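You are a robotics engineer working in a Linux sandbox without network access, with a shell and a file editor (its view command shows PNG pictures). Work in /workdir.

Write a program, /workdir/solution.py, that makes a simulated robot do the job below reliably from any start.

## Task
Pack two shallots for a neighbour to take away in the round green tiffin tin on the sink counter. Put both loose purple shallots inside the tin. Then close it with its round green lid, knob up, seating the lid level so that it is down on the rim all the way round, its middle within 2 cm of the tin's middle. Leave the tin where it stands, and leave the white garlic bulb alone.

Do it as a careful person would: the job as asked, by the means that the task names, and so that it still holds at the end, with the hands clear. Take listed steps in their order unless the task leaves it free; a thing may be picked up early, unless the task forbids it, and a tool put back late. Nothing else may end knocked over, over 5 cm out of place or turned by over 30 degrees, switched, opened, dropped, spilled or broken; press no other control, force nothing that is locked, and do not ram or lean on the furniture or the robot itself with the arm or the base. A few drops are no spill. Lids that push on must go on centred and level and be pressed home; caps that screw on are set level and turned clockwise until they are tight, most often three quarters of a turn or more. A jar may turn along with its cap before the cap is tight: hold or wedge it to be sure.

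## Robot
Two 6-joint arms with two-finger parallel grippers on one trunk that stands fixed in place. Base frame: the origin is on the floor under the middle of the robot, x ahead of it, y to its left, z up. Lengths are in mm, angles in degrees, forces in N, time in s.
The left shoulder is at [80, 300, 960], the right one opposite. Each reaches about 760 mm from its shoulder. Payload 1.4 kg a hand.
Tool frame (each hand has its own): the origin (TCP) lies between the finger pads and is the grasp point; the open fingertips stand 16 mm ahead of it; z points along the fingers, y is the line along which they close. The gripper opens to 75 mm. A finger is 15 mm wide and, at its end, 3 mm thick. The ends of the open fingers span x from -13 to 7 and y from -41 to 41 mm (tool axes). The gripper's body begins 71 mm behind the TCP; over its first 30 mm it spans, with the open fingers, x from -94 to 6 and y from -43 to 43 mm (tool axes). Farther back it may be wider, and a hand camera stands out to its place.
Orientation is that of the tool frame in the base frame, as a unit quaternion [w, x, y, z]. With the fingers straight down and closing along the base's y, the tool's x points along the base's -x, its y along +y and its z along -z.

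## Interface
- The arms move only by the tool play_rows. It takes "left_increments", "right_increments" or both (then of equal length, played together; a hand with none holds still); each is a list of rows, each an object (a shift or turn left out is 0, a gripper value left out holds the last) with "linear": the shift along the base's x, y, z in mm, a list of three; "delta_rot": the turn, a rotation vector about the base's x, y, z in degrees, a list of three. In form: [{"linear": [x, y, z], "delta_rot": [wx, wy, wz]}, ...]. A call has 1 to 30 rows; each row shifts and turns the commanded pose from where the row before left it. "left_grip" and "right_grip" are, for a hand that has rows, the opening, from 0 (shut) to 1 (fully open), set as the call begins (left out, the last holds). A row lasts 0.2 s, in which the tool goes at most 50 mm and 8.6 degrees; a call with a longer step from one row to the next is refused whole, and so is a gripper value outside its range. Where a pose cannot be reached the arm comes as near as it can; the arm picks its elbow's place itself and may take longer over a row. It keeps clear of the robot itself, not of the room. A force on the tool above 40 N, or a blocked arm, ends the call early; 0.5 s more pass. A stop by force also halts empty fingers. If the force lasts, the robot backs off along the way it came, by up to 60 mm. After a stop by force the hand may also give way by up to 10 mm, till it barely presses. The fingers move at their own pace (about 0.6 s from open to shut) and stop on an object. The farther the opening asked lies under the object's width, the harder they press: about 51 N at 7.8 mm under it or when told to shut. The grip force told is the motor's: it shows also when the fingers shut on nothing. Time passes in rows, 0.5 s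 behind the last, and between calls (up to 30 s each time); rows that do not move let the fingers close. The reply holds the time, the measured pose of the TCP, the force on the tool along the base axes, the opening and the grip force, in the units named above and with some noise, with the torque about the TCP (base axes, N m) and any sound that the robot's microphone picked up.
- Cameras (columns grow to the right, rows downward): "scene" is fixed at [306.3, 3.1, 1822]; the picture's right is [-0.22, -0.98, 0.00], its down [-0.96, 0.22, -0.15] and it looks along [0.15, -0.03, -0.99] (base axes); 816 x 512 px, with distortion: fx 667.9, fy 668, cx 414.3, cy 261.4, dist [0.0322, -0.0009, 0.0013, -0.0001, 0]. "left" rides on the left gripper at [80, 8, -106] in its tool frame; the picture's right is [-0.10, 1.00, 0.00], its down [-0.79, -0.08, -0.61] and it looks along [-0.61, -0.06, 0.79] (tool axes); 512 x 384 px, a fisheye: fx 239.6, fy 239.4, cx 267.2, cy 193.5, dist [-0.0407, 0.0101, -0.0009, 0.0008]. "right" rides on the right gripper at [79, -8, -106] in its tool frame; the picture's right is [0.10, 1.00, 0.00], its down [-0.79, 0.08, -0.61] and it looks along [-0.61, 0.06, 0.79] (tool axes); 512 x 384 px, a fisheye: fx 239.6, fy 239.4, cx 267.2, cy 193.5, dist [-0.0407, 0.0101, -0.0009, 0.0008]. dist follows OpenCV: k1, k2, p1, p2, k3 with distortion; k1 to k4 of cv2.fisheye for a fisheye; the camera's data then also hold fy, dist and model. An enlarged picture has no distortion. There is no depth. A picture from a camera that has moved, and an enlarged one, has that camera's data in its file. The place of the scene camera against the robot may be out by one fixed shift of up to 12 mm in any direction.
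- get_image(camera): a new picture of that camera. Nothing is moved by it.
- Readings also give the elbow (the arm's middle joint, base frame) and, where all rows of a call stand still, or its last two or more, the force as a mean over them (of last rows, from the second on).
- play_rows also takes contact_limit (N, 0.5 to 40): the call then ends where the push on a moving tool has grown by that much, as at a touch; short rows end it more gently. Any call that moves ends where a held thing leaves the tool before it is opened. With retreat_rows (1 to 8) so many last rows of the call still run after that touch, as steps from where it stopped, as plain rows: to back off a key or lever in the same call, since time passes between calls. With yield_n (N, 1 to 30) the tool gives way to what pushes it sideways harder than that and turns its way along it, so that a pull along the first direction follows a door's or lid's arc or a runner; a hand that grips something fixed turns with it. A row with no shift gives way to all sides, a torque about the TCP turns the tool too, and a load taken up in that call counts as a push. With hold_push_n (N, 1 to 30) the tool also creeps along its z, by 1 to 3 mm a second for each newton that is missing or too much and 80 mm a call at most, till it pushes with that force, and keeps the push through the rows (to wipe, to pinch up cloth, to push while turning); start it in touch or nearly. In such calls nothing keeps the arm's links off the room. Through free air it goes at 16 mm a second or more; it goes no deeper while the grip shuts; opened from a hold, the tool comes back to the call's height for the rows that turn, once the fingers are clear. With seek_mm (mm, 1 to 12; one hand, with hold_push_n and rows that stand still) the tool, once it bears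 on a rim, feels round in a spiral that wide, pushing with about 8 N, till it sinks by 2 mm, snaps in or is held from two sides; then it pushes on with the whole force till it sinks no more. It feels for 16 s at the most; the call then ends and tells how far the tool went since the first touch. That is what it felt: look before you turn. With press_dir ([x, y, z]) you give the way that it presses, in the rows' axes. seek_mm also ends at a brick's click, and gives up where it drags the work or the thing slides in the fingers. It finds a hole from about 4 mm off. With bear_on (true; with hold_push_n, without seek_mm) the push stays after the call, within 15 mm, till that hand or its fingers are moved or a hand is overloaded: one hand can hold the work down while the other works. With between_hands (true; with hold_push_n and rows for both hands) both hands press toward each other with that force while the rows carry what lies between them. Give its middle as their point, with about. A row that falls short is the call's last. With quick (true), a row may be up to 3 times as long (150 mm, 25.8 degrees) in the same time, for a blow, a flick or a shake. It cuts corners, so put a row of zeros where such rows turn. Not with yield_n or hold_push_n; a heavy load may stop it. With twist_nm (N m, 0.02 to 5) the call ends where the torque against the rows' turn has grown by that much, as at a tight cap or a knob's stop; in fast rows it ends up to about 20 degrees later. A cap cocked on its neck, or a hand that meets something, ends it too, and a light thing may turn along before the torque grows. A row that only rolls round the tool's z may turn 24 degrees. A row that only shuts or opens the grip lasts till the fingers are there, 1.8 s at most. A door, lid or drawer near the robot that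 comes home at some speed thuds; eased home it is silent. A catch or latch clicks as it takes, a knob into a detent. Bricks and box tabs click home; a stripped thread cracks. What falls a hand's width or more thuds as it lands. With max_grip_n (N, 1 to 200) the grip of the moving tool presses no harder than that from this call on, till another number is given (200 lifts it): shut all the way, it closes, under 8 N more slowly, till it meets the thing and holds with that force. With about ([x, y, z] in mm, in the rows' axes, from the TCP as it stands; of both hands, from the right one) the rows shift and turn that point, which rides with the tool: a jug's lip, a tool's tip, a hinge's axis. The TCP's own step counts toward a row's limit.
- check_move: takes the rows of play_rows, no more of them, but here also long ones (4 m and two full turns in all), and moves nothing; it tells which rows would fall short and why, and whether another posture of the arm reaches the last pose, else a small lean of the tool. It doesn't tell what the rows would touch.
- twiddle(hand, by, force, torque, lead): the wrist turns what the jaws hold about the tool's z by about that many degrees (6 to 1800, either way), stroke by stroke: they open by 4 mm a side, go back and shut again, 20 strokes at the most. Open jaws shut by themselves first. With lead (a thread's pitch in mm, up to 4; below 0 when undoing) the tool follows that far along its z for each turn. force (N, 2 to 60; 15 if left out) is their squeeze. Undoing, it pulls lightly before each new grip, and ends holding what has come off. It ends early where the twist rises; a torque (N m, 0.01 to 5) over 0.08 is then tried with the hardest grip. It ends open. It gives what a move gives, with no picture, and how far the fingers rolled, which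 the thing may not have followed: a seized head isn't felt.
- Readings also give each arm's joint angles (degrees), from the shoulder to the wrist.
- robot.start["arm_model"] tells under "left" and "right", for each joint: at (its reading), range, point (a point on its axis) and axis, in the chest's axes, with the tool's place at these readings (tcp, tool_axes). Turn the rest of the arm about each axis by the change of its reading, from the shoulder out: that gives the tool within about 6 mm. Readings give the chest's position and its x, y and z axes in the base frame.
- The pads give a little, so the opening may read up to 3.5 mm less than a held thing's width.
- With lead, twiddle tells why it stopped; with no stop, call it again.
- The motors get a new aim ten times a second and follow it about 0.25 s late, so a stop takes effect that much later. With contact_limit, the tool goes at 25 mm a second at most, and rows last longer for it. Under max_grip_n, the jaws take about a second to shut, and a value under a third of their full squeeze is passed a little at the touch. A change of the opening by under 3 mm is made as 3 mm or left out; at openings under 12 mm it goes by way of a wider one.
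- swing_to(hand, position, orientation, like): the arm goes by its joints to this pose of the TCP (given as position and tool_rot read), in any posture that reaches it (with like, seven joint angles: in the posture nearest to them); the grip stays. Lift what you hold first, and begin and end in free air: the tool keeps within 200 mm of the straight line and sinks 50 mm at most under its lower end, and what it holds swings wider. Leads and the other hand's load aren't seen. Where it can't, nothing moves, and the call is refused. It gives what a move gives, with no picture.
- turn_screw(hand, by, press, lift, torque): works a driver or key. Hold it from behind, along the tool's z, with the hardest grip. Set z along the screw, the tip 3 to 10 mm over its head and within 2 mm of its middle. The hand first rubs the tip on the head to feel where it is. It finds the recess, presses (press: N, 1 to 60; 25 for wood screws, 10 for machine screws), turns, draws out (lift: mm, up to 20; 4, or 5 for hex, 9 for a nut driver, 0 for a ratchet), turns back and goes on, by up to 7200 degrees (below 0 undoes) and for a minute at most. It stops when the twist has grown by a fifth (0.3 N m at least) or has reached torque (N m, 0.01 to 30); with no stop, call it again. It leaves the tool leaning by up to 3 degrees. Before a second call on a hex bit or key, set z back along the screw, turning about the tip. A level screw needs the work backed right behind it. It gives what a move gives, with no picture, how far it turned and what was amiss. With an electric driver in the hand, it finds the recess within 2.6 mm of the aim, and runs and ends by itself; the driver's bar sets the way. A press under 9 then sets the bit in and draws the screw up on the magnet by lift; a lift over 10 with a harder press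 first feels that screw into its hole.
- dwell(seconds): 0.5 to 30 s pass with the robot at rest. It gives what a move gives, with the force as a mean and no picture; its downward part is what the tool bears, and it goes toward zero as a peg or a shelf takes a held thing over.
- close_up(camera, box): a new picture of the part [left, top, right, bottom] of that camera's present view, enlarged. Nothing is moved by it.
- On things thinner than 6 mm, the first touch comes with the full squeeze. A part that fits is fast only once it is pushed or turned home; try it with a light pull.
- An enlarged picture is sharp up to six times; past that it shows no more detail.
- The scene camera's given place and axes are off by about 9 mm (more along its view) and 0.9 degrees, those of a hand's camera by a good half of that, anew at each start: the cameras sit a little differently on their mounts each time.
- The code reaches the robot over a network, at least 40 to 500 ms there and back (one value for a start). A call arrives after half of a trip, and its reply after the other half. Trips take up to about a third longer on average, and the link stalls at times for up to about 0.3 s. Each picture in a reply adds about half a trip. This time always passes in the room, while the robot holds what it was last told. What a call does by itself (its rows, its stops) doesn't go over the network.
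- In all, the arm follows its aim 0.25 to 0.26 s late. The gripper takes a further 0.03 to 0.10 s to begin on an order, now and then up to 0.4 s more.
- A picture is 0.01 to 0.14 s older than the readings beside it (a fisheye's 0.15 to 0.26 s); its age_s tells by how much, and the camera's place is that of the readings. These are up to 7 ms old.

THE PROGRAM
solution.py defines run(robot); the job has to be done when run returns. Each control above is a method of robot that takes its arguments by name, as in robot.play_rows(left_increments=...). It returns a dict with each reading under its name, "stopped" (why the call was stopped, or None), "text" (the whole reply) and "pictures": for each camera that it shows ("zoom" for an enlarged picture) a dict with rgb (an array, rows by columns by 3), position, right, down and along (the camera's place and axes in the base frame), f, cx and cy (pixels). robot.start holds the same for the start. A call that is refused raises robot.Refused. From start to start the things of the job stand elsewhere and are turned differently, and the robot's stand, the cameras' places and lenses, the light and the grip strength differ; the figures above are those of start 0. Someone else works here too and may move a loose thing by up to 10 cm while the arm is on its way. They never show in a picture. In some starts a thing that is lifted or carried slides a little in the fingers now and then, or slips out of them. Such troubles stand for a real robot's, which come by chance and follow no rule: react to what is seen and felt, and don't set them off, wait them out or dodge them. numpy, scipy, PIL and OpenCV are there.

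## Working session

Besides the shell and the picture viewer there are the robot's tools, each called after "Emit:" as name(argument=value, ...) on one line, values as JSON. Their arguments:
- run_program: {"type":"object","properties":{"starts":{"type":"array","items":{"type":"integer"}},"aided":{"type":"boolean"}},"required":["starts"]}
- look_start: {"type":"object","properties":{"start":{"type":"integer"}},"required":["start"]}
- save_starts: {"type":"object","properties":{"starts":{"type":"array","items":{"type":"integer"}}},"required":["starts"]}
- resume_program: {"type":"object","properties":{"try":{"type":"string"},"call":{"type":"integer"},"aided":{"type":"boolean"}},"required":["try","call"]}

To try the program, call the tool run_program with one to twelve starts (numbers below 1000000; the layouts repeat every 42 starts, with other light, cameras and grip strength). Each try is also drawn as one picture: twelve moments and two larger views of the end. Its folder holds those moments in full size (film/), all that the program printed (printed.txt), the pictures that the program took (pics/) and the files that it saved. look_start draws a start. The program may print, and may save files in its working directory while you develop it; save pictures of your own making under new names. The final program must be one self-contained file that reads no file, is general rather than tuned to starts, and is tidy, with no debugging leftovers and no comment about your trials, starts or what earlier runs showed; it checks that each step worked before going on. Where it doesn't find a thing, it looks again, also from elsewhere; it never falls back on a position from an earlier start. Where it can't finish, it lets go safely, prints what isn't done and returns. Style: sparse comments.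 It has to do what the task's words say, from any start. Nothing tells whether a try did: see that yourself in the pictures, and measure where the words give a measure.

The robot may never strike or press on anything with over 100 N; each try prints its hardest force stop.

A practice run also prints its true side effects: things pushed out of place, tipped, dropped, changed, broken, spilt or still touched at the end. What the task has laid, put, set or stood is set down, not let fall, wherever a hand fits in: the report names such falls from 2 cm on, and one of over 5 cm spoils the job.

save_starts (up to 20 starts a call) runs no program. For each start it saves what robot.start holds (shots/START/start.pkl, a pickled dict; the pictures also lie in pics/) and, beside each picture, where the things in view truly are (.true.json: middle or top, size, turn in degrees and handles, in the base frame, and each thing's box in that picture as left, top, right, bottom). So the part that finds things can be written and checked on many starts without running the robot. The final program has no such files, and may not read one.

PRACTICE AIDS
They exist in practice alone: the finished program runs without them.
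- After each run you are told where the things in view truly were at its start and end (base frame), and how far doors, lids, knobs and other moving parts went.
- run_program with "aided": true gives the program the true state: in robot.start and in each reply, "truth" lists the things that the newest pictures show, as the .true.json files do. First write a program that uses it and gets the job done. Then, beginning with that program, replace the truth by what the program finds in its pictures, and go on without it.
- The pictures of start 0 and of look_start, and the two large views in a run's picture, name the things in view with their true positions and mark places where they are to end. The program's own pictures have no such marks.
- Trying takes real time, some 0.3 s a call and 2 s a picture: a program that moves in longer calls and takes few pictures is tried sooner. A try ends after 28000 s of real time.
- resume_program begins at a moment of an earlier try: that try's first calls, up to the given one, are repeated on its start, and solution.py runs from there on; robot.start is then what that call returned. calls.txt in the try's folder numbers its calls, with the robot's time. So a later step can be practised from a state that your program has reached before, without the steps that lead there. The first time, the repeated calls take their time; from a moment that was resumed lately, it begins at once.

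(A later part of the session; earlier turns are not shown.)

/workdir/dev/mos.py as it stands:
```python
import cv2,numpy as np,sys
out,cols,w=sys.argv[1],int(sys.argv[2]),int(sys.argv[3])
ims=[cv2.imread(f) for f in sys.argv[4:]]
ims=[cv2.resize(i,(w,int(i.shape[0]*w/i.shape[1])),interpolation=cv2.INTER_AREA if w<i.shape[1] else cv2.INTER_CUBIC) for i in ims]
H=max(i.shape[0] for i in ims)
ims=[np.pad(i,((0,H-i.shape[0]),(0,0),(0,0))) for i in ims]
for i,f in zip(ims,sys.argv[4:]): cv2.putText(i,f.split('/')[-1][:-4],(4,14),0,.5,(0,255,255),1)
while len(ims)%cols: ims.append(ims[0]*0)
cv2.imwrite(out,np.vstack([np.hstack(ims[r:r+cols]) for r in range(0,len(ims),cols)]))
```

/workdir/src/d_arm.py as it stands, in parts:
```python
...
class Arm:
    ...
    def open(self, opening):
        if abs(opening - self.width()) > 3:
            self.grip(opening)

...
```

Emit:
run_program(starts=[4,18,17,22,37,3,31,36,13,7,19,12], aided=true)

```text
start 4: the program ran to its end; ended at 281 s after 111 calls; force stops 0; side effects: none; picture: runs/011_start4/film.png
truly, at the start (base frame, mm): shallot middle [678.0, 167.0, 880.0], turned 146.0 degrees; tiffin top [514.0, -70.0, 864.0], turned -68.0 degrees; shallot middle [463.0, -230.0, 881.0], turned 123.0 degrees; tiffin lid middle [487.0, 140.0, 888.0], turned -90.0 degrees; tiffin tin middle [514.0, -70.0, 890.0], turned -68.0 degrees; right stove knob middle [564.0, 353.0, 932.0], turned to -0.0 degrees (shut 0.0, open 160.0); garlic bulb middle [750.0, 30.0, 884.0], turned -90.0 degrees
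truly, at the end (base frame, mm): shallot middle [542.0, -95.0, 884.0], turned 145.0 degrees; tiffin top [514.0, -70.0, 864.0], turned -68.0 degrees; shallot middle [504.0, -62.0, 885.0], turned 105.0 degrees; tiffin lid middle [516.0, -70.0, 943.0], turned -102.0 degrees; tiffin tin middle [514.0, -70.0, 890.0], turned -68.0 degrees; right stove knob middle [564.0, 353.0, 932.0], turned to -0.0 degrees (shut 0.0, open 160.0)
truly, parts that move: right stove knob turns from 0 (shut) to 160 (open) degrees: -0 at the start, -0 to -0 on the way, -0 at the end; left stove knob turns from 0 (shut) to 160 (open) degrees: -0 at the start, -0 to -0 on the way, -0 at the end; right counter curtain fold slides from 0 (shut) to 410 (open) mm: 0 at the start, 0 to 0 on the way, 0 at the end
Trying again: the lid is not where it was.
Done: both shallots are in the tin and the lid is seated.

start 18: the program ran to its end; ended at 374 s after 143 calls; force stops 0; side effects: none; picture: runs/011_start18/film.png
truly, at the start (base frame, mm): shallot middle [629.0, 169.0, 880.0], turned -76.0 degrees; tiffin top [490.0, 0.0, 864.0], turned -90.0 degrees; shallot middle [462.0, -133.0, 881.0], turned -92.0 degrees; tiffin lid middle [487.0, 140.0, 888.0], turned -90.0 degrees; tiffin tin middle [490.0, 0.0, 890.0], turned -90.0 degrees; garlic bulb middle [750.0, 30.0, 884.0], turned -90.0 degrees
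truly, at the end (base frame, mm): shallot middle [629.0, 169.0, 880.0], turned -76.0 degrees; tiffin top [490.0, 0.0, 864.0], turned -90.0 degrees; shallot middle [507.0, 24.0, 885.0], turned -76.0 degrees; tiffin lid middle [487.0, 140.0, 888.0], turned -90.0 degrees; tiffin tin middle [490.0, 0.0, 890.0], turned -90.0 degrees
truly, parts that move: right stove knob turns from 0 (shut) to 160 (open) degrees: -0 at the start, -0 to -0 on the way, -0 at the end; left stove knob turns from 0 (shut) to 160 (open) degrees: -0 at the start, -0 to -0 on the way, -0 at the end
Trying again: the shallot is not where it was.
Trying again: the shallot is not where it was.
Trying again: the shallot is not where it was.
Trying again: the shallot is not where it was.
Trying again: the shallot is not where it was.
Trying again: the shallot is not where it was.
Trying again: the shallot is not where it was.
Trying again: the shallot is not where it was.
Trying again: the shallot is not where it was.
Not done: the shallots are not both in the tin, and the lid is not on.

start 17: the program ran to its end; ended at 210 s after 100 calls; force stops 0; side effects: none; picture: runs/011_start17/film.png
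truly, at the start (base frame, mm): shallot middle [735.0, 79.0, 880.0], turned -146.0 degrees; tiffin top [573.0, -7.0, 864.0], turned -138.0 degrees; shallot middle [510.0, -172.0, 881.0], turned 129.0 degrees; tiffin lid middle [586.0, 215.0, 888.0], turned 97.0 degrees; tiffin tin middle [573.0, -7.0, 890.0], turned -138.0 degrees; right stove knob middle [614.0, 403.0, 932.0], turned to -0.0 degrees (shut 0.0, open 160.0)
truly, at the end (base frame, mm): tiffin lid middle [572.0, -8.0, 943.0], turned 74.0 degrees; tiffin tin middle [573.0, -7.0, 890.0], turned -138.0 degrees; right stove knob middle [614.0, 403.0, 932.0], turned to -0.0 degrees (shut 0.0, open 160.0)
truly, parts that move: right stove knob turns from 0 (shut) to 160 (open) degrees: -0 at the start, -0 to -0 on the way, -0 at the end; right counter curtain fold slides from 0 (shut) to 410 (open) mm: 0 at the start, 0 to 0 on the way, 0 at the end
Done: both shallots are in the tin and the lid is seated.

start 22: the program ran to its end; ended at 218 s after 108 calls; force stops 0; side effects: none; picture: runs/011_start22/film.png
truly, at the start (base frame, mm): shallot middle [694.0, -3.0, 880.0], turned -175.0 degrees; tiffin top [563.0, -60.0, 864.0], turned -91.0 degrees; shallot middle [472.0, -187.0, 881.0], turned -60.0 degrees; tiffin lid middle [487.0, 90.0, 888.0], turned -90.0 degrees; tiffin tin middle [563.0, -60.0, 890.0], turned -91.0 degrees; right stove knob middle [564.0, 303.0, 932.0], turned to -0.0 degrees (shut 0.0, open 160.0)
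truly, at the end (base frame, mm): shallot middle [583.0, -68.0, 884.0], turned -168.0 degrees; tiffin top [564.0, -61.0, 864.0], turned -91.0 degrees; shallot middle [555.0, -44.0, 885.0], turned -92.0 degrees; tiffin lid middle [566.0, -60.0, 943.0], turned -109.0 degrees; tiffin tin middle [564.0, -61.0, 890.0], turned -91.0 degrees; right stove knob middle [564.0, 303.0, 932.0], turned to -0.0 degrees (shut 0.0, open 160.0)
truly, parts that move: right stove knob turns from 0 (shut) to 160 (open) degrees: -0 at the start, -0 to -0 on the way, -0 at the end; left stove knob turns from 0 (shut) to 160 (open) degrees: -0 at the start, -0 to -0 on the way, -0 at the end
Done: both shallots are in the tin and the lid is seated.

start 37: the program ran to its end; ended at 261 s after 111 calls; force stops 0; side effects: none; picture: runs/011_start37/film.png
truly, at the start (base frame, mm): shallot middle [668.0, 150.0, 880.0], turned 45.0 degrees; tiffin top [554.0, -26.0, 864.0], turned 70.0 degrees; shallot middle [503.0, -231.0, 881.0], turned 81.0 degrees; tiffin lid middle [509.0, 155.0, 888.0], turned -169.0 degrees; tiffin tin middle [554.0, -26.0, 890.0], turned 70.0 degrees; right stove knob middle [564.0, 353.0, 932.0], turned to -0.0 degrees (shut 0.0, open 160.0); garlic bulb middle [750.0, 30.0, 884.0], turned -90.0 degrees
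truly, at the end (base frame, mm): shallot middle [572.0, -39.0, 884.0], turned 14.0 degrees; shallot middle [574.0, -2.0, 885.0], turned 145.0 degrees; tiffin lid middle [554.0, -27.0, 943.0], turned 178.0 degrees; tiffin tin middle [554.0, -26.0, 890.0], turned 70.0 degrees; right stove knob middle [564.0, 353.0, 932.0], turned to -0.0 degrees (shut 0.0, open 160.0)
truly, parts that move: right stove knob turns from 0 (shut) to 160 (open) degrees: -0 at the start, -0 to -0 on the way, -0 at the end; left stove knob turns from 0 (shut) to 160 (open) degrees: -0 at the start, -0 to -0 on the way, -0 at the end
Done: both shallots are in the tin and the lid is seated.

start 3: the program ran to its end; ended at 242 s after 107 calls; force stops 0; side effects: shallot was let fall 3 cm into its place; picture: runs/011_start3/film.png
truly, at the start (base frame, mm): shallot middle [700.0, 57.0, 880.0], turned 144.0 degrees; tiffin top [637.0, -69.0, 864.0], turned 17.0 degrees; shallot middle [528.0, -266.0, 881.0], turned 127.0 degrees; tiffin lid middle [558.0, 109.0, 888.0], turned 166.0 degrees; tiffin tin middle [637.0, -69.0, 890.0], turned 17.0 degrees; right stove knob middle [614.0, 353.0, 932.0], turned to -0.0 degrees (shut 0.0, open 160.0)
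truly, at the end (base frame, mm): shallot middle [629.0, -43.0, 884.0], turned 86.0 degrees; tiffin top [635.0, -65.0, 864.0], turned 13.0 degrees; shallot middle [670.0, -50.0, 885.0], turned 125.0 degrees; tiffin lid middle [636.0, -65.0, 943.0], turned 147.0 degrees; tiffin tin middle [635.0, -65.0, 890.0], turned 13.0 degrees; right stove knob middle [614.0, 353.0, 932.0], turned to -0.0 degrees (shut 0.0, open 160.0)
truly, parts that move: right stove knob turns from 0 (shut) to 160 (open) degrees: -0 at the start, -0 to -0 on the way, -0 at the end; left stove knob turns from 0 (shut) to 160 (open) degrees: -0 at the start, -0 to -0 on the way, -0 at the end; right counter curtain fold slides from 0 (shut) to 410 (open) mm: 0 at the start, 0 to 0 on the way, 0 at the end
Done: both shallots are in the tin and the lid is seated.

start 31: the program ran to its end; ended at 536 s after 254 calls; force stops 0; side effects: none; picture: runs/011_start31/film.png
truly, at the start (base frame, mm): shallot middle [604.0, 77.0, 880.0], turned -53.0 degrees; tiffin top [624.0, -29.0, 864.0], turned 4.0 degrees; shallot middle [487.0, -230.0, 881.0], turned 175.0 degrees; tiffin lid middle [487.0, 140.0, 888.0], turned -90.0 degrees; tiffin tin middle [624.0, -29.0, 890.0], turned 4.0 degrees; right stove knob middle [564.0, 353.0, 932.0], turned to -0.0 degrees (shut 0.0, open 160.0); garlic bulb middle [750.0, 30.0, 884.0], turned -90.0 degrees
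truly, at the end (base frame, mm): shallot middle [634.0, -58.0, 884.0], turned -64.0 degrees; shallot middle [632.0, -20.0, 883.0], turned 171.0 degrees; tiffin lid middle [618.0, -33.0, 943.0], turned -105.0 degrees; tiffin tin middle [616.0, -33.0, 890.0], turned 5.0 degrees; right stove knob middle [564.0, 353.0, 932.0], turned to -0.0 degrees (shut 0.0, open 160.0)
truly, parts that move: right stove knob turns from 0 (shut) to 160 (open) degrees: -0 at the start, -0 to -0 on the way, -0 at the end; left stove knob turns from 0 (shut) to 160 (open) degrees: -0 at the start, -0 to -0 on the way, -0 at the end; right counter curtain fold slides from 0 (shut) to 410 (open) mm: 0 at the start, 0 to 0 on the way, 0 at the end
Trying again: the lid is not where it was.
Trying again: the lid is not where it was.
Trying again: the lid is not where it was.
Not done: the lid is not seen to be seated.

start 36: the program ran to its end; ended at 241 s after 98 calls; force stops 0; side effects: shallot was let fall 2 cm into its place; picture: runs/011_start36/film.png
truly, at the start (base frame, mm): shallot middle [713.0, 80.0, 880.0], turned -131.0 degrees; tiffin top [626.0, -59.0, 864.0], turned 79.0 degrees; shallot middle [541.0, -185.0, 881.0], turned -11.0 degrees; tiffin lid middle [584.0, 163.0, 888.0], turned -164.0 degrees; tiffin tin middle [626.0, -59.0, 890.0], turned 79.0 degrees; right stove knob middle [614.0, 353.0, 932.0], turned to -0.0 degrees (shut 0.0, open 160.0)
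truly, at the end (base frame, mm): shallot middle [602.0, -50.0, 884.0], turned 179.0 degrees; shallot middle [649.0, -37.0, 885.0], turned 2.0 degrees; tiffin lid middle [622.0, -54.0, 943.0], turned 178.0 degrees; tiffin tin middle [621.0, -53.0, 890.0], turned 80.0 degrees; right stove knob middle [614.0, 353.0, 932.0], turned to -0.0 degrees (shut 0.0, open 160.0)
truly, parts that move: right stove knob turns from 0 (shut) to 160 (open) degrees: -0 at the start, -0 to -0 on the way, -0 at the end; left stove knob turns from 0 (shut) to 160 (open) degrees: -0 at the start, -0 to -0 on the way, -0 at the end
Done: both shallots are in the tin and the lid is seated.

start 13: the program ran to its end; ended at 706 s after 328 calls; force stops 0; side effects: none; picture: runs/011_start13/film.png
truly, at the start (base frame, mm): shallot middle [650.0, 117.0, 880.0], turned 102.0 degrees; tiffin top [637.0, -15.0, 864.0], turned -10.0 degrees; shallot middle [504.0, -239.0, 881.0], turned -178.0 degrees; tiffin lid middle [532.0, 153.0, 888.0], turned -89.0 degrees; tiffin tin middle [637.0, -15.0, 890.0], turned -10.0 degrees; right stove knob middle [614.0, 353.0, 932.0], turned to -0.0 degrees (shut 0.0, open 160.0)
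truly, at the end (base frame, mm): tiffin top [628.0, -17.0, 864.0], turned -14.0 degrees; tiffin lid middle [630.0, -17.0, 943.0], turned -109.0 degrees; tiffin tin middle [628.0, -17.0, 890.0], turned -14.0 degrees; right stove knob middle [614.0, 353.0, 932.0], turned to -0.0 degrees (shut 0.0, open 160.0); left stove knob middle [600.0, 753.0, 932.0], turned to -0.0 degrees (shut 0.0, open 160.0)
truly, parts that move: right stove knob turns from 0 (shut) to 160 (open) degrees: -0 at the start, -0 to -0 on the way, -0 at the end; left stove knob turns from 0 (shut) to 160 (open) degrees: -0 at the start, -0 to -0 on the way, -0 at the end; right counter curtain fold slides from 0 (shut) to 410 (open) mm: 0 at the start, 0 to 0 on the way, 0 at the end
Trying again: the lid is not where it was.
Trying again: the left arm stopped: stopped in row 7 (left hand): the held thing left the tool; the commanded pose is now the measured one.
Not done: the lid is not seen to be seated.

start 7: the program ran to its end; ended at 417 s after 214 calls; force stops 0; side effects: none; picture: runs/011_start7/film.png
truly, at the start (base frame, mm): shallot middle [572.0, 167.0, 880.0], turned -79.0 degrees; tiffin top [498.0, -15.0, 864.0], turned -179.0 degrees; shallot middle [504.0, -249.0, 881.0], turned 127.0 degrees; tiffin lid middle [494.0, 144.0, 888.0], turned -85.0 degrees; tiffin tin middle [498.0, -15.0, 890.0], turned -179.0 degrees; garlic bulb middle [750.0, 30.0, 884.0], turned -90.0 degrees
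truly, at the end (base frame, mm): tiffin lid middle [497.0, -12.0, 943.0], turned -100.0 degrees; tiffin tin middle [496.0, -13.0, 890.0], turned -179.0 degrees
truly, parts that move: right stove knob turns from 0 (shut) to 160 (open) degrees: -0 at the start, -0 to -0 on the way, -0 at the end; left stove knob turns from 0 (shut) to 160 (open) degrees: -0 at the start, -0 to -0 on the way, -0 at the end; sink tap lever turns from 0 (shut) to 80 (open) degrees: -0 at the start, -0 to -0 on the way, -0 at the end
Done: both shallots are in the tin and the lid is seated.

start 19: the program ran to its end; ended at 221 s after 116 calls; force stops 0; side effects: none; picture: runs/011_start19/film.png
truly, at the start (base frame, mm): shallot middle [669.0, -75.0, 880.0], turned -28.0 degrees; tiffin top [540.0, -50.0, 864.0], turned -90.0 degrees; shallot middle [536.0, -176.0, 881.0], turned 107.0 degrees; tiffin lid middle [537.0, 90.0, 888.0], turned -90.0 degrees; tiffin tin middle [540.0, -50.0, 890.0], turned -90.0 degrees; right stove knob middle [614.0, 303.0, 932.0], turned to -0.0 degrees (shut 0.0, open 160.0)
truly, at the end (base frame, mm): tiffin lid middle [539.0, -51.0, 943.0], turned -99.0 degrees; tiffin tin middle [540.0, -50.0, 890.0], turned -90.0 degrees; right stove knob middle [614.0, 303.0, 932.0], turned to -0.0 degrees (shut 0.0, open 160.0)
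truly, parts that move: right stove knob turns from 0 (shut) to 160 (open) degrees: -0 at the start, -0 to -0 on the way, -0 at the end; left stove knob turns from 0 (shut) to 160 (open) degrees: -0 at the start, -0 to -0 on the way, -0 at the end
Done: both shallots are in the tin and the lid is seated.

start 12: the program ran to its end; ended at 244 s after 107 calls; force stops 0; side effects: none; picture: runs/011_start12/film.png
truly, at the start (base frame, mm): shallot middle [638.0, 105.0, 880.0], turned -71.0 degrees; tiffin top [437.0, -50.0, 864.0], turned 87.0 degrees; shallot middle [463.0, -209.0, 881.0], turned 111.0 degrees; tiffin lid middle [446.0, 166.0, 888.0], turned -72.0 degrees; tiffin tin middle [437.0, -50.0, 890.0], turned 87.0 degrees; garlic bulb middle [700.0, 30.0, 884.0], turned -90.0 degrees
truly, at the end (base frame, mm): tiffin lid middle [436.0, -50.0, 943.0], turned -95.0 degrees; tiffin tin middle [437.0, -50.0, 890.0], turned 87.0 degrees; right stove knob middle [514.0, 353.0, 932.0], turned to -0.0 degrees (shut 0.0, open 160.0)
truly, parts that move: right stove knob turns from 0 (shut) to 160 (open) degrees: -0 at the start, -0 to -0 on the way, -0 at the end; left stove knob turns from 0 (shut) to 160 (open) degrees: -0 at the start, -0 to -0 on the way, -0 at the end
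Done: both shallots are in the tin and the lid is seated.
```

```bash
cd /workdir; sed -E 's/ +/ /g' runs/011_start18/dbg.txt | grep -v truth | sed -n '/== fill False/,$p' | head -40 | cut -c1-230
```

```text
== fill False
 grip (75.0,) w 74.7 0.1 at [502.5 12.1 964.2] F [0.6, -0.8, -2.0]
 travel right t 127.0 at [ 288.7 -462.8 1011.1] dq [-0.2 -0.4 0.5 -0.2 0. 0.1] w 74.7
gather v11 corner [428.5 63. 860. ] ('tin', [493, -1, 860]) ('lid', [492, 138, 860]) ('shallot', [634, 166, 860]) ('garlic', [756, 26, 860]) packed [[512.0, 19.0]]
 plan left cost 2.3 gap 10.1 [-51.8 31.4 14.7 0.1 -0.4 2.4 29.3 15.2] end [497.5 -12.8 889.7]
 plan right cost 1.6 gap 14.2 [ 1.4 17.6 5.9 -0.2 -0.1 5.8 42.7 22.1] end [480.8 -5.6 893.9]
 plan left cost 19.5 gap 3.1 [ 13.1 29.6 70. 0.8 46.7 63. -31.3] end [629.4 163.3 886. ]
 plan right cost 45.6 gap -2.6 [-23.6 59.9 61.6 1. 46.1 47.9 1.4] end [625.3 159.7 883.6]
 travel left t 138.2 at [559. 148.7 966.4] dq [ 0. 0.1 -0.4 0.9 0. -0.4] w 75.0
look v12 left dx [-0.2 -4.6 3.2] dr [-0.1 1. 0.1] z 0.7 -> shift [ 1.8 -5.2 4.4] twist [-1.9 -0.5 2.4] tin:0.57/0.80 lid:1.00/0.96 shallot:1.00/0.72 th [[-0.5, -0.1], [-0.2, 1.3], [0.7, 0.3]]
 plan left cost 19.5 gap 3.0 [ 14.2 29.3 70. 0.8 47. 63. -31.4] end [630.2 163.5 885.9]
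 grip (46.970471812806416,) w 47.0 0.0 at [559.9 143.9 969.9] F [-2.7, 0.9, -1.0]
 glide t 143.3 to [602.6 170.1 921.9] err [-1.6 -0.5 2. ] [ 0.2 -0.1 0.2] F [-5.8, 2.1, -0.2] w 47.0 3 calls 1
 !! look the shallot is not where it was
look v13 left dx [ 0.4 -1.3 0.1] dr [-0.3 0.1 -0. ] z 0.4 -> shift [ 1.8 -5.2 4.4] twist [-1.9 -0.5 2.4] tin:0.72/0.73 lid:0.76/0.86 shallot:1.00/0.23 th [[-0.1, 1.3], [-0.3, -0.1], [-0.2, 0.4]]
 !! fill the shallot is not where it was
== fill the shallot is not where it was
 glide t 146.0 to [561.6 147.7 965.9] err [-0.1 0.6 -5. ] [-0.1 0.2 -0.2] F [4.5, -0.9, 0.7] w 47.0 calls 1
 grip (75.0,) w 75.0 0.1 at [561.8 149. 960.7] F [1.2, 0.2, -0.2]
 travel left t 156.4 at [ 290.4 454.8 1014.9] dq [ 0.2 -0.5 0.3 -0.1 -0.4 0.2] w 75.0
gather v14 corner [428.5 63. 860. ] ('tin', [493, -1, 860]) ('lid', [492, 138, 860]) ('shallot', [634, 166, 860]) ('garlic', [756, 26, 860]) packed [[512.0, 19.0]]
 travel left t 161.7 at [ 328. 112.2 1026.6] dq [-0.1 0.6 0. 0.1 -0.3 -0. ] w 75.0
look v15 left dx [ 0.9 6.3 -3.5] dr [ 0.2 -1. 0.2] z 0.4 -> shift [2.7 1.1 0.9] twist [-1.7 -1.5 2.5] tin:1.00/0.80 lid:1.00/0.82 shallot:1.00/0.59 th [[-0.3, -1.2], [0.3, 0.1], [0.0, 0.7]]
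 plan left cost 1.9 gap 13.0 [-22.4 34.8 10.7 0.3 -0.4 5. 38.8 7. ] end [503.7 -14.3 892.1]
 plan right cost 1.3 gap 14.9 [-1.8 17.5 -8.5 -0.1 -0.2 5.1 42.7 1.5] end [486.3 -11.2 893.2]
 plan left cost 19.9 gap 3.8 [ 13.4 30. 70. 0.9 46.3 57. -13.9] end [629.2 163.3 886.7]
 plan right cost 46.0 gap -2.3 [-26.4 61.4 59.1 1. 46. 66.1 14.9] end [624.9 160.9 883.5]
 travel left t 169.9 at [569.6 163.2 966.3] dq [-0. -0.3 0.6 -0.3 -0. -0.1] w 75.0
look v16 left dx [-0.6 -6.7 3.5] dr [-0.1 1.1 -0.1] z 1.0 -> shift [ 2.1 -5.6 4.4] twist [-1.8 -0.4 2.4] tin:0.61/0.81 lid:1.00/0.95 shallot:1.00/0.77 th [[-0.3, 0.9], [-0.3, 1.3], [0.8, -0.1]]
 plan left cost 19.9 gap 3.8 [ 14.5 29.7 70. 0.9 46.6 57. -14. ] end [630.1 163.1 886.7]
 grip (46.57809494606363,) w 47.0 0.0 at [570.2 157.3 970.3] F [-6.7, 1.7, -2.1]
 glide t 174.8 to [605.2 169.1 922.7] err [-1.2 0.3 -0.9] [ 0.2 0.6 -0.2] F [-6.8, 1.7, -2.1] w 47.0 3 calls 1
 !! look the shallot is not where it was
look v17 left dx [ 0.3 -0.7 0.1] dr [-0.4 0.1 0.1] z 0.5 -> shift [ 2.1 -5.6 4.4] twist [-1.8 -0.4 2.4] tin:0.73/0.77 lid:0.75/0.90 shallot:1.00/0.21 th [[0.1, 1.2], [-0.4, -0.1], [-0.1, -0.0]]
 !! fill the shallot is not where it was
== fill the shallot is not where it was
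 glide t 177.5 to [571.5 162.9 966.7] err [ 1.2 -0.8 -1.8] [ 0.1 0.1 -0.3] F [6.8, -1.3, 0.7] w 47.0 calls 1
 grip (75.0,) w 75.0 0.0 at [573.1 163. 964.2] F [-0.6, -0.1, 0.2]
 travel left t 188.1 at [ 292.2 455.5 1015.5] dq [ 0.1 -0.3 0.1 -0.3 -0.2 0.2] w 75.0
gather v18 corner [428.5 63. 860. ] ('tin', [493, -1, 860]) ('lid', [492, 138, 860]) ('shallot', [634, 166, 860]) ('garlic', [756, 26, 860]) packed [[512.0, 19.0]]
```

```bash
cd /workdir; cat > dev/lidlog.py <<'E'
import re,sys,ast,numpy as np
np.set_printoptions(suppress=True,precision=1)
for d in sys.argv[1:]:
    L=open(d+'/dbg.txt').read().split('\n'); print('##',d)
    for k,l in enumerate(L):
        if l.startswith(('   held','   LID')):
            v=np.array(re.search(r'(?:lid|LID)-tin \[([^\]]*)\]',l).group(1).split(),float); tilt,gap=map(float,re.search(r'tilt (\S+) gap (\S+)',l).groups())
            o=''
            if L[k+1].startswith('   truth'):
                T={n:(np.array(c),t) for n,c,t in ast.literal_eval(L[k+1][9:])}
                if 'fin lid' in T and 'fin tin' in T:
                    tv=T['fin lid'][0]-T['fin tin'][0]+[0,0,1.5]; o=f'true {tv} tilt {T["fin lid"][1]} err {v-tv}'
            if v[2]<66 or 'LID' in l: print(L[k-1].split()[1],l.split()[0],v,tilt,'gap',gap,o,re.findall(r'(?:tin|lid):\S+',L[k-1]))
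        elif l.startswith(('   !!','== close')): print(l[:90])
E
python3 dev/lidlog.py runs/011_start{31,7}
```

```text
## runs/011_start31
   !! look the lid is not where it was
   !! fill the lid is not where it was
v18 held [-99.6 185.7  61.8] 1.3 gap 8.8 true [-97.  186.   62.5] tilt 2 err [-2.6 -0.3 -0.7] ['tin:0.25/0.55', 'lid:0.87/0.87']
v21 held [-1.5 -1.2 59.3] 0.9 gap 5.7 true [-2.  -1.  60.5] tilt 1 err [ 0.5 -0.2 -1.2] ['tin:0.34/0.90', 'lid:0.59/0.62']
v22 held [-2.6 -1.6 58.3] 0.9 gap 4.7 true [-2.  -1.  58.5] tilt 1 err [-0.6 -0.6 -0.2] ['tin:0.35/0.90', 'lid:0.59/0.68']
v23 held [ 0.1 -0.5 65.3] 0.3 gap 11.1 true [ 0.  -1.  65.5] tilt 1 err [ 0.1  0.5 -0.2] ['tin:0.34/0.93', 'lid:0.59/0.68']
v24 held [ 3.3  1.7 54.3] 0.6 gap 0.5 true [ 2.   1.  55.5] tilt 0 err [ 1.3  0.7 -1.2] ['tin:0.34/0.90', 'lid:0.55/0.60']
== close False
v26 LID-tin [ 0.2 -1.4 56.3] 1.7 gap 3.6 true [ 2.   1.  54.5] tilt 0 err [-1.8 -2.4  1.8] ['tin:0.54/0.83', 'lid:0.75/0.54']
v27 LID-tin [ 3.2 -0.7 55.5] 1.1 gap 2.2 true [ 2.   1.  54.5] tilt 0 err [ 1.2 -1.7  1. ] ['tin:0.04/1.00', 'lid:0.58/0.48']
v28 LID-tin [ 1.1 -2.7 56.4] 0.9 gap 2.9 true [ 2.   1.  54.5] tilt 0 err [-0.9 -3.7  1.9] ['tin:0.15/0.85', 'lid:0.65/0.54']
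v33 held [ 2.9  0.7 55.4] 0.9 gap 1.8 true [ 2.  -1.  55.5] tilt 1 err [ 0.9  1.7 -0.1] ['tin:0.33/0.93', 'lid:0.57/0.58']
== close False
v35 LID-tin [ 0.8 -2.2 55.8] 1.9 gap 3.3 true [ 2.   0.  54.5] tilt 0 err [-1.2 -2.2  1.3] ['tin:0.54/0.88', 'lid:0.66/0.53']
   !! look the lid is not where it was
v36 LID-tin [ 0.8 -2.2 55.8] 1.9 gap 3.3 true [ 2.   0.  54.5] tilt 0 err [-1.2 -2.2  1.3] ['tin:0.04/1.00', 'lid:0.46/0.29']
   !! close the lid is not where it was
== close the lid is not where it was
v38 LID-tin [-0.4 -2.1 56.2] 2.4 gap 4.3 true [ 2.   0.  54.5] tilt 0 err [-2.4 -2.1  1.7] ['tin:0.54/0.85', 'lid:0.68/0.57']
v39 LID-tin [ 1.8 -2.4 56.7] 1.7 gap 4.1 true [ 2.   0.  54.5] tilt 0 err [-0.2 -2.4  2.2] ['tin:0.04/1.00', 'lid:0.58/0.41']
v40 LID-tin [ 1.7 -2.2 56.7] 1.6 gap 4.0 true [ 2.   0.  54.5] tilt 0 err [-0.3 -2.2  2.2] ['tin:0.16/0.86', 'lid:0.65/0.54']
v44 held [-0.8  0.8 64.1] 0.5 gap 10.1 true [-1.   0.  63.5] tilt 1 err [0.2 0.8 0.6] ['tin:0.35/0.87', 'lid:0.61/0.65']
v45 held [ 1.5  1.8 56.3] 0.4 gap 2.2 true [ 0.   0.  56.5] tilt 1 err [ 1.5  1.8 -0.2] ['tin:0.35/0.94', 'lid:0.61/0.63']
== close False
v47 LID-tin [-1.7 -2.3 55.4] 2.7 gap 3.9 true [ 0.   0.  54.5] tilt 0 err [-1.7 -2.3  0.9] ['tin:0.54/0.85', 'lid:0.63/0.52']
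v48 LID-tin [ 0.2 -1.5 55.2] 2.8 gap 3.8 true [ 0.   0.  54.5] tilt 0 err [ 0.2 -1.5  0.7] ['tin:0.06/1.00', 'lid:0.45/0.40']
v49 LID-tin [-1.5 -3.8 56.3] 1.4 gap 3.3 true [ 0.   0.  54.5] tilt 0 err [-1.5 -3.8  1.8] ['tin:0.16/1.00', 'lid:0.64/0.55']
v57 held [ 6.1  2.2 59.1] 1.7 gap 6.4 true [ 4.   0.  60.5] tilt 2 err [ 2.1  2.2 -1.4] ['tin:0.36/0.97', 'lid:0.59/0.63']
v58 held [-1.  -0.1 64.8] 0.2 gap 10.5 true [-2.  -2.  64.5] tilt 1 err [1.  1.9 0.3] ['tin:0.36/0.84', 'lid:0.62/0.54']
v59 held [ 3.1  1.7 55.9] 1.1 gap 2.7 true [ 1.   0.  56.5] tilt 2 err [ 2.1  1.7 -0.6] ['tin:0.36/0.94', 'lid:0.57/0.57']
== close False
v61 LID-tin [ 0.5 -1.4 55.5] 2.3 gap 3.5 true [ 1.   1.  54.5] tilt 0 err [-0.5 -2.4  1. ] ['tin:0.54/0.90', 'lid:0.63/0.48']
   !! look the lid is not where it was
v62 LID-tin [ 0.5 -1.4 55.5] 2.3 gap 3.5 true [ 1.   1.  54.5] tilt 0 err [-0.5 -2.4  1. ] ['tin:0.02/1.00', 'lid:0.46/0.21']
   !! close the lid is not where it was
== close the lid is not where it was
v64 LID-tin [-1.2 -2.  57.4] 2.2 gap 5.4 true [ 1.   1.  54.5] tilt 0 err [-2.2 -3.   2.9] ['tin:0.54/0.92', 'lid:0.70/0.54']
v65 LID-tin [-0.7 -1.8 57.6] 1.5 gap 4.7 true [ 1.   1.  54.5] tilt 0 err [-1.7 -2.8  3.1] ['tin:0.00/0.00', 'lid:0.62/0.50']
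v66 LID-tin [ 1.9 -0.3 57.3] 1.5 gap 4.5 true [ 1.   1.  54.5] tilt 0 err [ 0.9 -1.3  2.8] ['tin:0.15/1.00', 'lid:0.66/0.58']
v70 held [-0.7 -0.3 63.6] 0.4 gap 9.5 true [ 0.  -1.  62.5] tilt 1 err [-0.7  0.7  1.1] ['tin:0.33/0.97', 'lid:0.58/0.61']
v71 held [ 3.   1.4 56.5] 0.7 gap 2.8 true [ 2.   0.  56.5] tilt 1 err [1.  1.4 0. ] ['tin:0.34/0.97', 'lid:0.58/0.61']
== close False
## runs/011_start7
v18 held [-3.9  0.1 63.3] 2.4 gap 11.5 true [-4.   0.  63.5] tilt 0 err [ 0.1  0.1 -0.2] ['tin:0.47/0.76', 'lid:0.52/0.69']
v19 held [-2.8 -0.2 62.7] 0.4 gap 8.7 true [-3.   1.  63.5] tilt 1 err [ 0.2 -1.2 -0.8] ['tin:0.45/0.80', 'lid:0.52/0.69']
v20 held [-3.9  2.9 60.6] 1.6 gap 7.8 true [-4.   3.  61.5] tilt 1 err [ 0.1 -0.1 -0.9] ['tin:0.51/0.80', 'lid:0.54/0.68']
v21 held [-3.1  2.1 61. ] 0.8 gap 7.4 true [-3.   3.  61.5] tilt 1 err [-0.1 -0.9 -0.5] ['tin:0.51/0.84', 'lid:0.53/0.73']
v22 held [ 3.5 -3.5 53.2] 1.6 gap 0.5 true [ 2.  -1.  54.5] tilt 0 err [ 1.5 -2.5 -1.3] ['tin:0.45/0.75', 'lid:0.47/0.64']
== close False
v24 LID-tin [ 2.8 -2.2 57.2] 0.5 gap 3.3 true [ 2.  -1.  54.5] tilt 0 err [ 0.8 -1.2  2.7] ['tin:0.54/0.90', 'lid:0.62/0.87']
v25 LID-tin [ 3.2 -2.  54.5] 1.4 gap 1.5 true [ 2.  -1.  54.5] tilt 0 err [ 1.2 -1.   0. ] ['tin:0.01/1.00', 'lid:0.55/0.67']
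v26 LID-tin [ 2.8 -1.2 55.2] 0.8 gap 1.5 true [ 2.  -1.  54.5] tilt 0 err [ 0.8 -0.2  0.7] ['tin:0.20/0.50', 'lid:0.60/0.66']
v31 held [ 1.5 -1.9 53.6] 2.1 gap 1.4 true [ 0.  -1.  54.5] tilt 0 err [ 1.5 -0.9 -0.9] ['tin:0.45/0.80', 'lid:0.50/0.69']
== close False
v33 LID-tin [-0.7 -2.7 58.3] 0.4 gap 4.2 true [ 0.  -1.  54.5] tilt 0 err [-0.7 -1.7  3.8] ['tin:0.53/0.83', 'lid:0.70/0.91']
v34 LID-tin [-1.6 -0.9 55.2] 1.6 gap 2.5 true [ 0.  -1.  54.5] tilt 0 err [-1.6  0.1  0.7] ['tin:0.00/0.00', 'lid:0.45/0.59']
v35 LID-tin [ 1.5 -5.2 50.5] 5.0 gap 1.6 true [ 0.  -1.  54.5] tilt 0 err [ 1.5 -4.2 -4. ] ['tin:0.30/0.33', 'lid:0.45/0.77']
v39 held [-3.3  1.  59.2] 2.5 gap 7.5 true [-3.   0.  60.5] tilt 1 err [-0.3  1.  -1.3] ['tin:0.38/0.76', 'lid:0.54/0.60']
v40 held [-5.   0.5 59.4] 0.9 gap 5.8 true [-5.   0.  60.5] tilt 0 err [ 0.   0.5 -1.1] ['tin:0.39/0.69', 'lid:0.53/0.61']
v41 held [-2.4  2.  60.2] 0.1 gap 5.8 true [-2.   2.  61.5] tilt 0 err [-0.4  0.  -1.3] ['tin:0.36/0.72', 'lid:0.53/0.56']
v42 held [-3.8  2.8 58.2] 2.3 gap 6.3 true [-3.   3.  59.5] tilt 1 err [-0.8 -0.2 -1.3] ['tin:0.40/0.81', 'lid:0.55/0.64']
v43 held [-1.8  1.3 56.5] 0.9 gap 3.0 true [-2.   2.  56.5] tilt 1 err [ 0.2 -0.7  0. ] ['tin:0.38/0.74', 'lid:0.54/0.65']
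v44 held [-2.6  3.  60.2] 2.6 gap 8.6 true [-2.   3.  60.5] tilt 1 err [-0.6  0.  -0.3] ['tin:0.38/0.74', 'lid:0.56/0.66']
v45 held [-1.9  1.6 63.4] 1.0 gap 10.0 true [-2.   2.  63.5] tilt 0 err [ 0.1 -0.4 -0.1] ['tin:0.35/0.65', 'lid:0.55/0.69']
v46 held [-5.   2.7 58.5] 2.9 gap 7.3 true [-4.   2.  59.5] tilt 2 err [-1.   0.7 -1. ] ['tin:0.39/0.71', 'lid:0.56/0.60']
v47 held [-5.3  1.  60.8] 1.1 gap 7.6 true [-5.   1.  60.5] tilt 0 err [-0.3  0.   0.3] ['tin:0.37/0.73', 'lid:0.54/0.65']
v48 held [ 2.  -1.9 54.2] 1.1 gap 0.9 true [ 2.  -2.  54.5] tilt 0 err [ 0.   0.1 -0.3] ['tin:0.36/0.72', 'lid:0.50/0.60']
== close False
v50 LID-tin [-0.1 -3.7 58.6] 0.6 gap 4.7 true [ 2.  -2.  54.5] tilt 0 err [-2.1 -1.7  4.1] ['tin:0.54/0.92', 'lid:0.66/0.86']
v51 LID-tin [ 1.3 -5.2 57.2] 1.0 gap 3.8 true [ 2.  -2.  54.5] tilt 0 err [-0.7 -3.2  2.7] ['tin:0.03/1.00', 'lid:0.52/0.94']
v52 LID-tin [ 2.2 -2.  57.8] 1.2 gap 4.6 true [ 2.  -2.  54.5] tilt 0 err [0.2 0.  3.3] ['tin:0.18/1.00', 'lid:0.61/0.94']
v58 held [ 2.2  1.4 55.6] 0.3 gap 1.4 true [ 1.   1.  55.5] tilt 0 err [1.2 0.4 0.1] ['tin:0.35/0.97', 'lid:0.46/0.89']
== close False
v60 LID-tin [ 1.6  0.7 57. ] 0.2 gap 2.7 true [ 1.   1.  54.5] tilt 0 err [ 0.6 -0.3  2.5] ['tin:0.54/0.92', 'lid:0.65/0.91']
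== close True
```

```bash
cd /workdir; python3 dev/mos.py /tmp/m.jpg 2 900 runs/011_start7/v50_*.jpg runs/011_start31/v38_*.jpg runs/011_start18/v13_*.jpg runs/011_start31/v36_*.jpg; python3 dev/lidlog.py runs/011_start{4,17,22,37,3,36,19,12} | cut -c1-150;  python3 dev/lidlog.py runs/011_start13 | grep -E "LID|==|!!" | cut -c1-150
```

```text
## runs/011_start4
   !! look the lid is not where it was
   !! close the lid is not where it was
== close the lid is not where it was
v18 held [ 23.2 157.4  63.1] 0.4 gap 9.0 true [ 22.  158.   63.5] tilt 1 err [ 1.2 -0.6 -0.4] ['tin:0.19/1.00', 'lid:0.85/0.94']
v21 held [-1.3 -1.3 58.9] 1.5 gap 6.1 true [-2.  -2.  61.5] tilt 1 err [ 0.7  0.7 -2.6] ['tin:0.33/0.83', 'lid:0.54/0.79']
v22 held [-1.1  0.9 63.4] 0.3 gap 9.2 true [-2.   0.  65.5] tilt 1 err [ 0.9  0.9 -2.1] ['tin:0.30/0.85', 'lid:0.54/0.82']
v23 held [-1.1  0.5 63.9] 0.7 gap 10.1 true [-2.  -1.  66.5] tilt 0 err [ 0.9  1.5 -2.6] ['tin:0.31/0.86', 'lid:0.54/0.82']
v24 held [ 3.5  1.6 52. ] 1.0 gap -1.4 true [ 2.   0.  55.5] tilt 0 err [ 1.5  1.6 -3.5] ['tin:0.33/0.86', 'lid:0.44/0.75']
== close False
v26 LID-tin [ 3.8  1.1 52.9] 1.3 gap -0.2 true [ 2.   0.  54.5] tilt 0 err [ 1.8  1.1 -1.6] ['tin:0.54/0.88', 'lid:0.53/0.75']
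== close True
## runs/011_start17
v15 held [  6.3 221.5  60.1] 2.4 gap 8.2 true [  6.  221.   59.5] tilt 2 err [0.3 0.5 0.6] ['tin:0.78/0.72', 'lid:0.83/0.80']
v18 held [-2.3  0.2 61.8] 0.8 gap 8.1 true [-3.   0.  63.5] tilt 0 err [ 0.7  0.2 -1.7] ['tin:0.44/0.62', 'lid:0.53/0.64']
v19 held [-2.9  0.5 61.1] 0.9 gap 7.6 true [-4.   1.  62.5] tilt 1 err [ 1.1 -0.5 -1.4] ['tin:0.46/0.66', 'lid:0.53/0.61']
v20 held [-2.9  0.4 61. ] 0.6 gap 7.1 true [-4.   1.  62.5] tilt 1 err [ 1.1 -0.6 -1.5] ['tin:0.45/0.62', 'lid:0.54/0.66']
v21 held [-0.3 -0.6 62.8] 0.5 gap 8.8 true [-1.  -1.  65.5] tilt 1 err [ 0.7  0.4 -2.7] ['tin:0.43/0.61', 'lid:0.53/0.66']
v22 held [ 0.4 -1.9 54.3] 0.4 gap 0.3 true [-1.  -1.  55.5] tilt 1 err [ 1.4 -0.9 -1.2] ['tin:0.48/0.65', 'lid:0.51/0.68']
== close False
v24 LID-tin [ 0.4 -2.  52. ] 3.9 gap 1.9 true [-1.  -1.  54.5] tilt 0 err [ 1.4 -1.  -2.5] ['tin:0.54/0.73', 'lid:0.42/0.51']
== close True
## runs/011_start22
v15 held [-77.5 149.4  64.3] 0.2 gap 10.0 true [-80.  149.   64.5] tilt 1 err [ 2.5  0.4 -0.2] ['tin:0.51/0.71', 'lid:0.83/0.94']
v18 held [-0.3 -0.7 59.6] 1.0 gap 6.2 true [ 0.   0.  59.5] tilt 1 err [-0.3 -0.7  0.1] ['tin:0.46/0.85', 'lid:0.51/0.93']
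v19 held [ 2.5  0.2 55.6] 0.2 gap 1.4 true [ 2.   1.  55.5] tilt 1 err [ 0.5 -0.8  0.1] ['tin:0.44/0.97', 'lid:0.48/0.91']
== close False
v21 LID-tin [ 5.   1.6 54.4] 1.1 gap 1.1 true [ 2.   1.  54.5] tilt 0 err [ 3.   0.6 -0.1] ['tin:0.55/0.80', 'lid:0.72/0.85']
== close True
## runs/011_start37
v15 held [-56.7 169.2  62.2] 0.3 gap 8.1 true [-53.  171.   61.5] tilt 1 err [-3.7 -1.8  0.7] ['tin:0.29/0.62', 'lid:0.84/0.93']
v18 held [-1.7 -1.  59.7] 1.5 gap 6.8 true [-2.  -1.  61.5] tilt 2 err [ 0.3  0.  -1.8] ['tin:0.28/1.00', 'lid:0.55/0.79']
v19 held [-3.1 -1.1 58.9] 1.3 gap 5.8 true [-3.  -1.  59.5] tilt 2 err [-0.1 -0.1 -0.6] ['tin:0.28/1.00', 'lid:0.54/0.81']
v20 held [-0.8  0.3 62. ] 0.7 gap 8.2 true [-1.   0.  62.5] tilt 1 err [ 0.2  0.3 -0.5] ['tin:0.28/1.00', 'lid:0.54/0.87']
v21 held [ 0.7 -0.5 54.4] 0.7 gap 0.6 true [ 0.  -1.  55.5] tilt 0 err [ 0.7  0.5 -1.1] ['tin:0.29/1.00', 'lid:0.52/0.83']
== close False
v23 LID-tin [ 1.  -0.9 54.7] 0.2 gap 0.4 true [ 0.  -1.  54.5] tilt 0 err [1.  0.1 0.2] ['tin:0.53/0.94', 'lid:0.52/0.83']
== close True
## runs/011_start3
v18 held [-1.5 -2.7 61.4] 0.9 gap 7.9 true [-1.  -3.  63.5] tilt 1 err [-0.5  0.3 -2.1] ['tin:0.28/0.88', 'lid:0.53/0.70']
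v19 held [-1.7 -0.9 60.8] 0.7 gap 7.1 true [-1.  -1.  63.5] tilt 1 err [-0.7  0.1 -2.7] ['tin:0.28/0.84', 'lid:0.54/0.72']
v20 held [-3.5 -1.5 59.4] 1.6 gap 6.7 true [-3.  -2.  61.5] tilt 1 err [-0.5  0.5 -2.1] ['tin:0.27/0.88', 'lid:0.54/0.75']
v21 held [-3.  -1.9 59.5] 0.6 gap 5.7 true [-3.  -2.  62.5] tilt 1 err [ 0.   0.1 -3. ] ['tin:0.28/0.88', 'lid:0.54/0.76']
v22 held [ 1.1  0.2 53.9] 1.5 gap 1.0 true [ 1.   0.  57.5] tilt 2 err [ 0.1  0.2 -3.6] ['tin:0.28/0.84', 'lid:0.54/0.81']
== close False
v24 LID-tin [ 1.2 -0.1 53.2] 0.7 gap -0.4 true [ 1.   0.  54.5] tilt 0 err [ 0.2 -0.1 -1.3] ['tin:0.53/0.87', 'lid:0.49/0.79']
== close True
## runs/011_start36
v15 held [-55.1 197.3  60.1] 1.7 gap 7.5 true [-58.  200.   58.5] tilt 2 err [ 2.9 -2.7  1.6] ['tin:0.07/1.00', 'lid:0.87/0.83']
v18 held [-3.2 -2.9 62.3] 0.7 gap 8.5 true [-3.  -3.  63.5] tilt 1 err [-0.2  0.1 -1.2] ['tin:0.34/0.83', 'lid:0.57/0.74']
v19 held [-0.  -1.1 65.4] 0.7 gap 11.6 true [ 0.  -2.  66.5] tilt 1 err [-0.   0.9 -1.1] ['tin:0.33/0.79', 'lid:0.58/0.82']
v20 held [ 2.1 -0.3 54.5] 0.6 gap 0.6 true [ 1.  -1.  55.5] tilt 0 err [ 1.1  0.7 -1. ] ['tin:0.33/0.83', 'lid:0.54/0.83']
== close False
v22 LID-tin [ 3.3 -0.6 53.6] 1.6 gap 0.8 true [ 1.  -1.  54.5] tilt 0 err [ 2.3  0.4 -0.9] ['tin:0.53/0.89', 'lid:0.63/0.80']
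== close True
## runs/011_start19
v15 held [ -8.2 144.4  64.9] 1.3 gap 11.8 true [ -7.  142.   65.5] tilt 1 err [-1.2  2.4 -0.6] ['tin:0.73/0.95', 'lid:0.70/0.73']
v18 held [-4.2 -0.2 64.5] 1.0 gap 11.1 true [-4.   0.  65.5] tilt 1 err [-0.2 -0.2 -1. ] ['tin:0.31/0.61', 'lid:0.57/0.62']
v19 held [-2.1 -1.1 65.2] 0.4 gap 11.2 true [-3.  -1.  65.5] tilt 1 err [ 0.9 -0.1 -0.3] ['tin:0.31/0.64', 'lid:0.56/0.61']
v20 held [-3.7  0.5 62.2] 2.0 gap 10.0 true [-4.   1.  63.5] tilt 1 err [ 0.3 -0.5 -1.3] ['tin:0.31/0.57', 'lid:0.59/0.63']
v21 held [-2.9  0.1 62.8] 0.8 gap 9.2 true [-4.   0.  63.5] tilt 2 err [ 1.1  0.1 -0.7] ['tin:0.31/0.64', 'lid:0.57/0.64']
v22 held [-0.3 -0.9 56.8] 2.0 gap 4.5 true [-1.   0.  57.5] tilt 3 err [ 0.7 -0.9 -0.7] ['tin:0.31/0.68', 'lid:0.55/0.60']
v23 held [-2.   0.6 57.6] 3.4 gap 6.8 true [-2.   1.  59.5] tilt 0 err [ 0.  -0.4 -1.9] ['tin:0.33/0.69', 'lid:0.58/0.55']
v24 held [-3.7  0.  62. ] 2.2 gap 9.9 true [-5.   1.  62.5] tilt 3 err [ 1.3 -1.  -0.5] ['tin:0.30/0.59', 'lid:0.58/0.61']
v25 held [-3.4 -0.2 64.1] 3.8 gap 13.8 true [-6.   2.  64.5] tilt 4 err [ 2.6 -2.2 -0.4] ['tin:0.27/0.58', 'lid:0.56/0.54']
v26 held [-4.1  0.3 58.1] 0.6 gap 4.2 true [-5.   1.  60.5] tilt 0 err [ 0.9 -0.7 -2.4] ['tin:0.27/0.58', 'lid:0.57/0.57']
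v27 held [-0.4 -3.1 53.3] 1.4 gap 0.3 true [-1.  -1.  55.5] tilt 0 err [ 0.6 -2.1 -2.2] ['tin:0.29/0.58', 'lid:0.52/0.55']
== close False
v29 LID-tin [ 0.2 -1.5 54.2] 0.5 gap 0.3 true [-1.  -1.  54.5] tilt 0 err [ 1.2 -0.5 -0.3] ['tin:0.52/0.96', 'lid:0.56/0.85']
== close True
## runs/011_start12
v15 held [  6.7 218.   65.4] 1.5 gap 12.5 true [  7.  218.   65.5] tilt 1 err [-0.3  0.  -0.1] ['tin:0.97/0.78', 'lid:0.81/0.72']
v18 held [-2.8  1.6 65.1] 0.3 gap 10.9 true [-3.   2.  66.5] tilt 1 err [ 0.2 -0.4 -1.4] ['tin:0.43/0.76', 'lid:0.52/0.72']
v19 held [-2.1  0.9 64.3] 0.2 gap 10.1 true [-3.   2.  66.5] tilt 1 err [ 0.9 -1.1 -2.2] ['tin:0.40/0.67', 'lid:0.52/0.69']
v20 held [-2.   0.9 64.3] 0.0 gap 9.9 true [-3.   2.  66.5] tilt 1 err [ 1.  -1.1 -2.2] ['tin:0.40/0.72', 'lid:0.52/0.69']
v21 held [-3.8  2.9 62.7] 0.9 gap 9.2 true [-4.   3.  65.5] tilt 1 err [ 0.2 -0.1 -2.8] ['tin:0.49/0.77', 'lid:0.54/0.72']
v22 held [-0.3 -0.3 53.7] 0.3 gap -0.4 true [-1.   0.  56.5] tilt 1 err [ 0.7 -0.3 -2.8] ['tin:0.49/0.75', 'lid:0.52/0.68']
== close False
v24 LID-tin [-0.5 -0.6 55.1] 0.4 gap 1.0 true [-1.   0.  54.5] tilt 0 err [ 0.5 -0.6  0.6] ['tin:0.52/0.96', 'lid:0.67/0.83']
== close True
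   !! look the lid is not where it was
   !! fill the lid is not where it was
   !! glide the left arm stopped: stopped in row 7 (left hand): the held thing left the to
   !! close the left arm stopped: stopped in row 7 (left hand): the held thing left the to
== close the left arm stopped: stopped in row 7 (left hand): the held thing left the tool;
v19 LID-tin [-80.3 223.6  -0.5] 1.1 gap -53.8 true [-80.  222.   -0.5] tilt 0 err [-0.3  1.6  0. ] ['tin:1.00/0.82', 'lid:1.00/0.83']
v20 LID-tin [-80.8 222.    1.1] 0.6 gap -52.7 true [-80.  222.   -0.5] tilt 0 err [-0.8  0.   1.6] ['tin:1.00/0.88', 'lid:0.67/0.84']
v21 LID-tin [-80.8 221.5   1.3] 0.6 gap -52.6 true [-80.  222.   -0.5] tilt 0 err [-0.8 -0.5  1.8] ['tin:1.00/0.78', 'lid:1.00/0.83']
== close False
v31 LID-tin [-1.6 -0.5 58. ] 0.7 gap 4.2 true [ 0.   1.  54.5] tilt 0 err [-1.6 -1.5  3.5] ['tin:0.56/0.86', 'lid:0.82/0.89']
v32 LID-tin [-2.2  0.3 57.8] 0.4 gap 3.8 true [ 0.   1.  54.5] tilt 0 err [-2.2 -0.7  3.3] ['tin:0.00/0.00', 'lid:0.65/0.88']
v33 LID-tin [-0.1  0.3 58.9] 1.0 gap 5.5 true [ 0.   1.  54.5] tilt 0 err [-0.1 -0.7  4.4] ['tin:0.19/0.76', 'lid:0.67/0.89']
== close False
v43 LID-tin [ 0.7 -0.8 57.3] 0.7 gap 3.6 true [ 2.   1.  54.5] tilt 0 err [-1.3 -1.8  2.8] ['tin:0.56/0.90', 'lid:0.80/0.90']
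v44 LID-tin [ 1.6 -0.9 57. ] 0.5 gap 3.0 true [ 2.   1.  54.5] tilt 0 err [-0.4 -1.9  2.5] ['tin:0.02/1.00', 'lid:0.62/0.91']
v45 LID-tin [ 1.6 -0.5 57.1] 0.8 gap 3.4 true [ 2.   1.  54.5] tilt 0 err [-0.4 -1.5  2.6] ['tin:0.20/0.72', 'lid:0.66/0.90']
== close False
v60 LID-tin [ 4.9  3.7 59.5] 2.4 gap 7.6 true [ 4.   4.  58.5] tilt 3 err [ 0.9 -0.3  1. ] ['tin:0.58/0.88', 'lid:0.79/0.92']
v61 LID-tin [ 4.1  4.  60.3] 3.7 gap 9.8 true [ 4.   4.  58.5] tilt 3 err [0.1 0.  1.8] ['tin:0.00/0.00', 'lid:0.62/0.86']
v62 LID-tin [ 5.1  3.3 61.2] 4.1 gap 11.2 true [ 4.   4.  58.5] tilt 3 err [ 1.1 -0.7  2.7] ['tin:0.19/0.59', 'lid:0.67/0.87']
== close False
v72 LID-tin [-0.7 -0.2 56.8] 1.3 gap 3.8 true [ 1.   2.  54.5] tilt 0 err [-1.7 -2.2  2.3] ['tin:0.56/0.82', 'lid:0.82/0.82']
v73 LID-tin [ 1.  0. 57.] 0.1 gap 2.7 true [ 1.   2.  54.5] tilt 0 err [ 0.  -2.   2.5] ['tin:0.04/1.00', 'lid:0.60/0.84']
v74 LID-tin [ 1.1  0.6 57.1] 0.4 gap 3.1 true [ 1.   2.  54.5] tilt 0 err [ 0.1 -1.4  2.6] ['tin:0.21/0.74', 'lid:0.66/0.81']
== close False
v82 LID-tin [ 1.9  0.  55.8] 1.8 gap 3.3 true [ 1.   0.  54.5] tilt 0 err [0.9 0.  1.3] ['tin:0.56/0.88', 'lid:0.76/0.84']
v83 LID-tin [ 1.9 -0.9 55.9] 0.2 gap 1.6 true [ 1.   0.  54.5] tilt 0 err [ 0.9 -0.9  1.4] ['tin:0.07/1.00', 'lid:0.60/0.89']
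v84 LID-tin [ 1.6 -0.9 57.3] 0.7 gap 3.6 true [ 1.   0.  54.5] tilt 0 err [ 0.6 -0.9  2.8] ['tin:0.19/0.94', 'lid:0.66/0.89']
== close False
```

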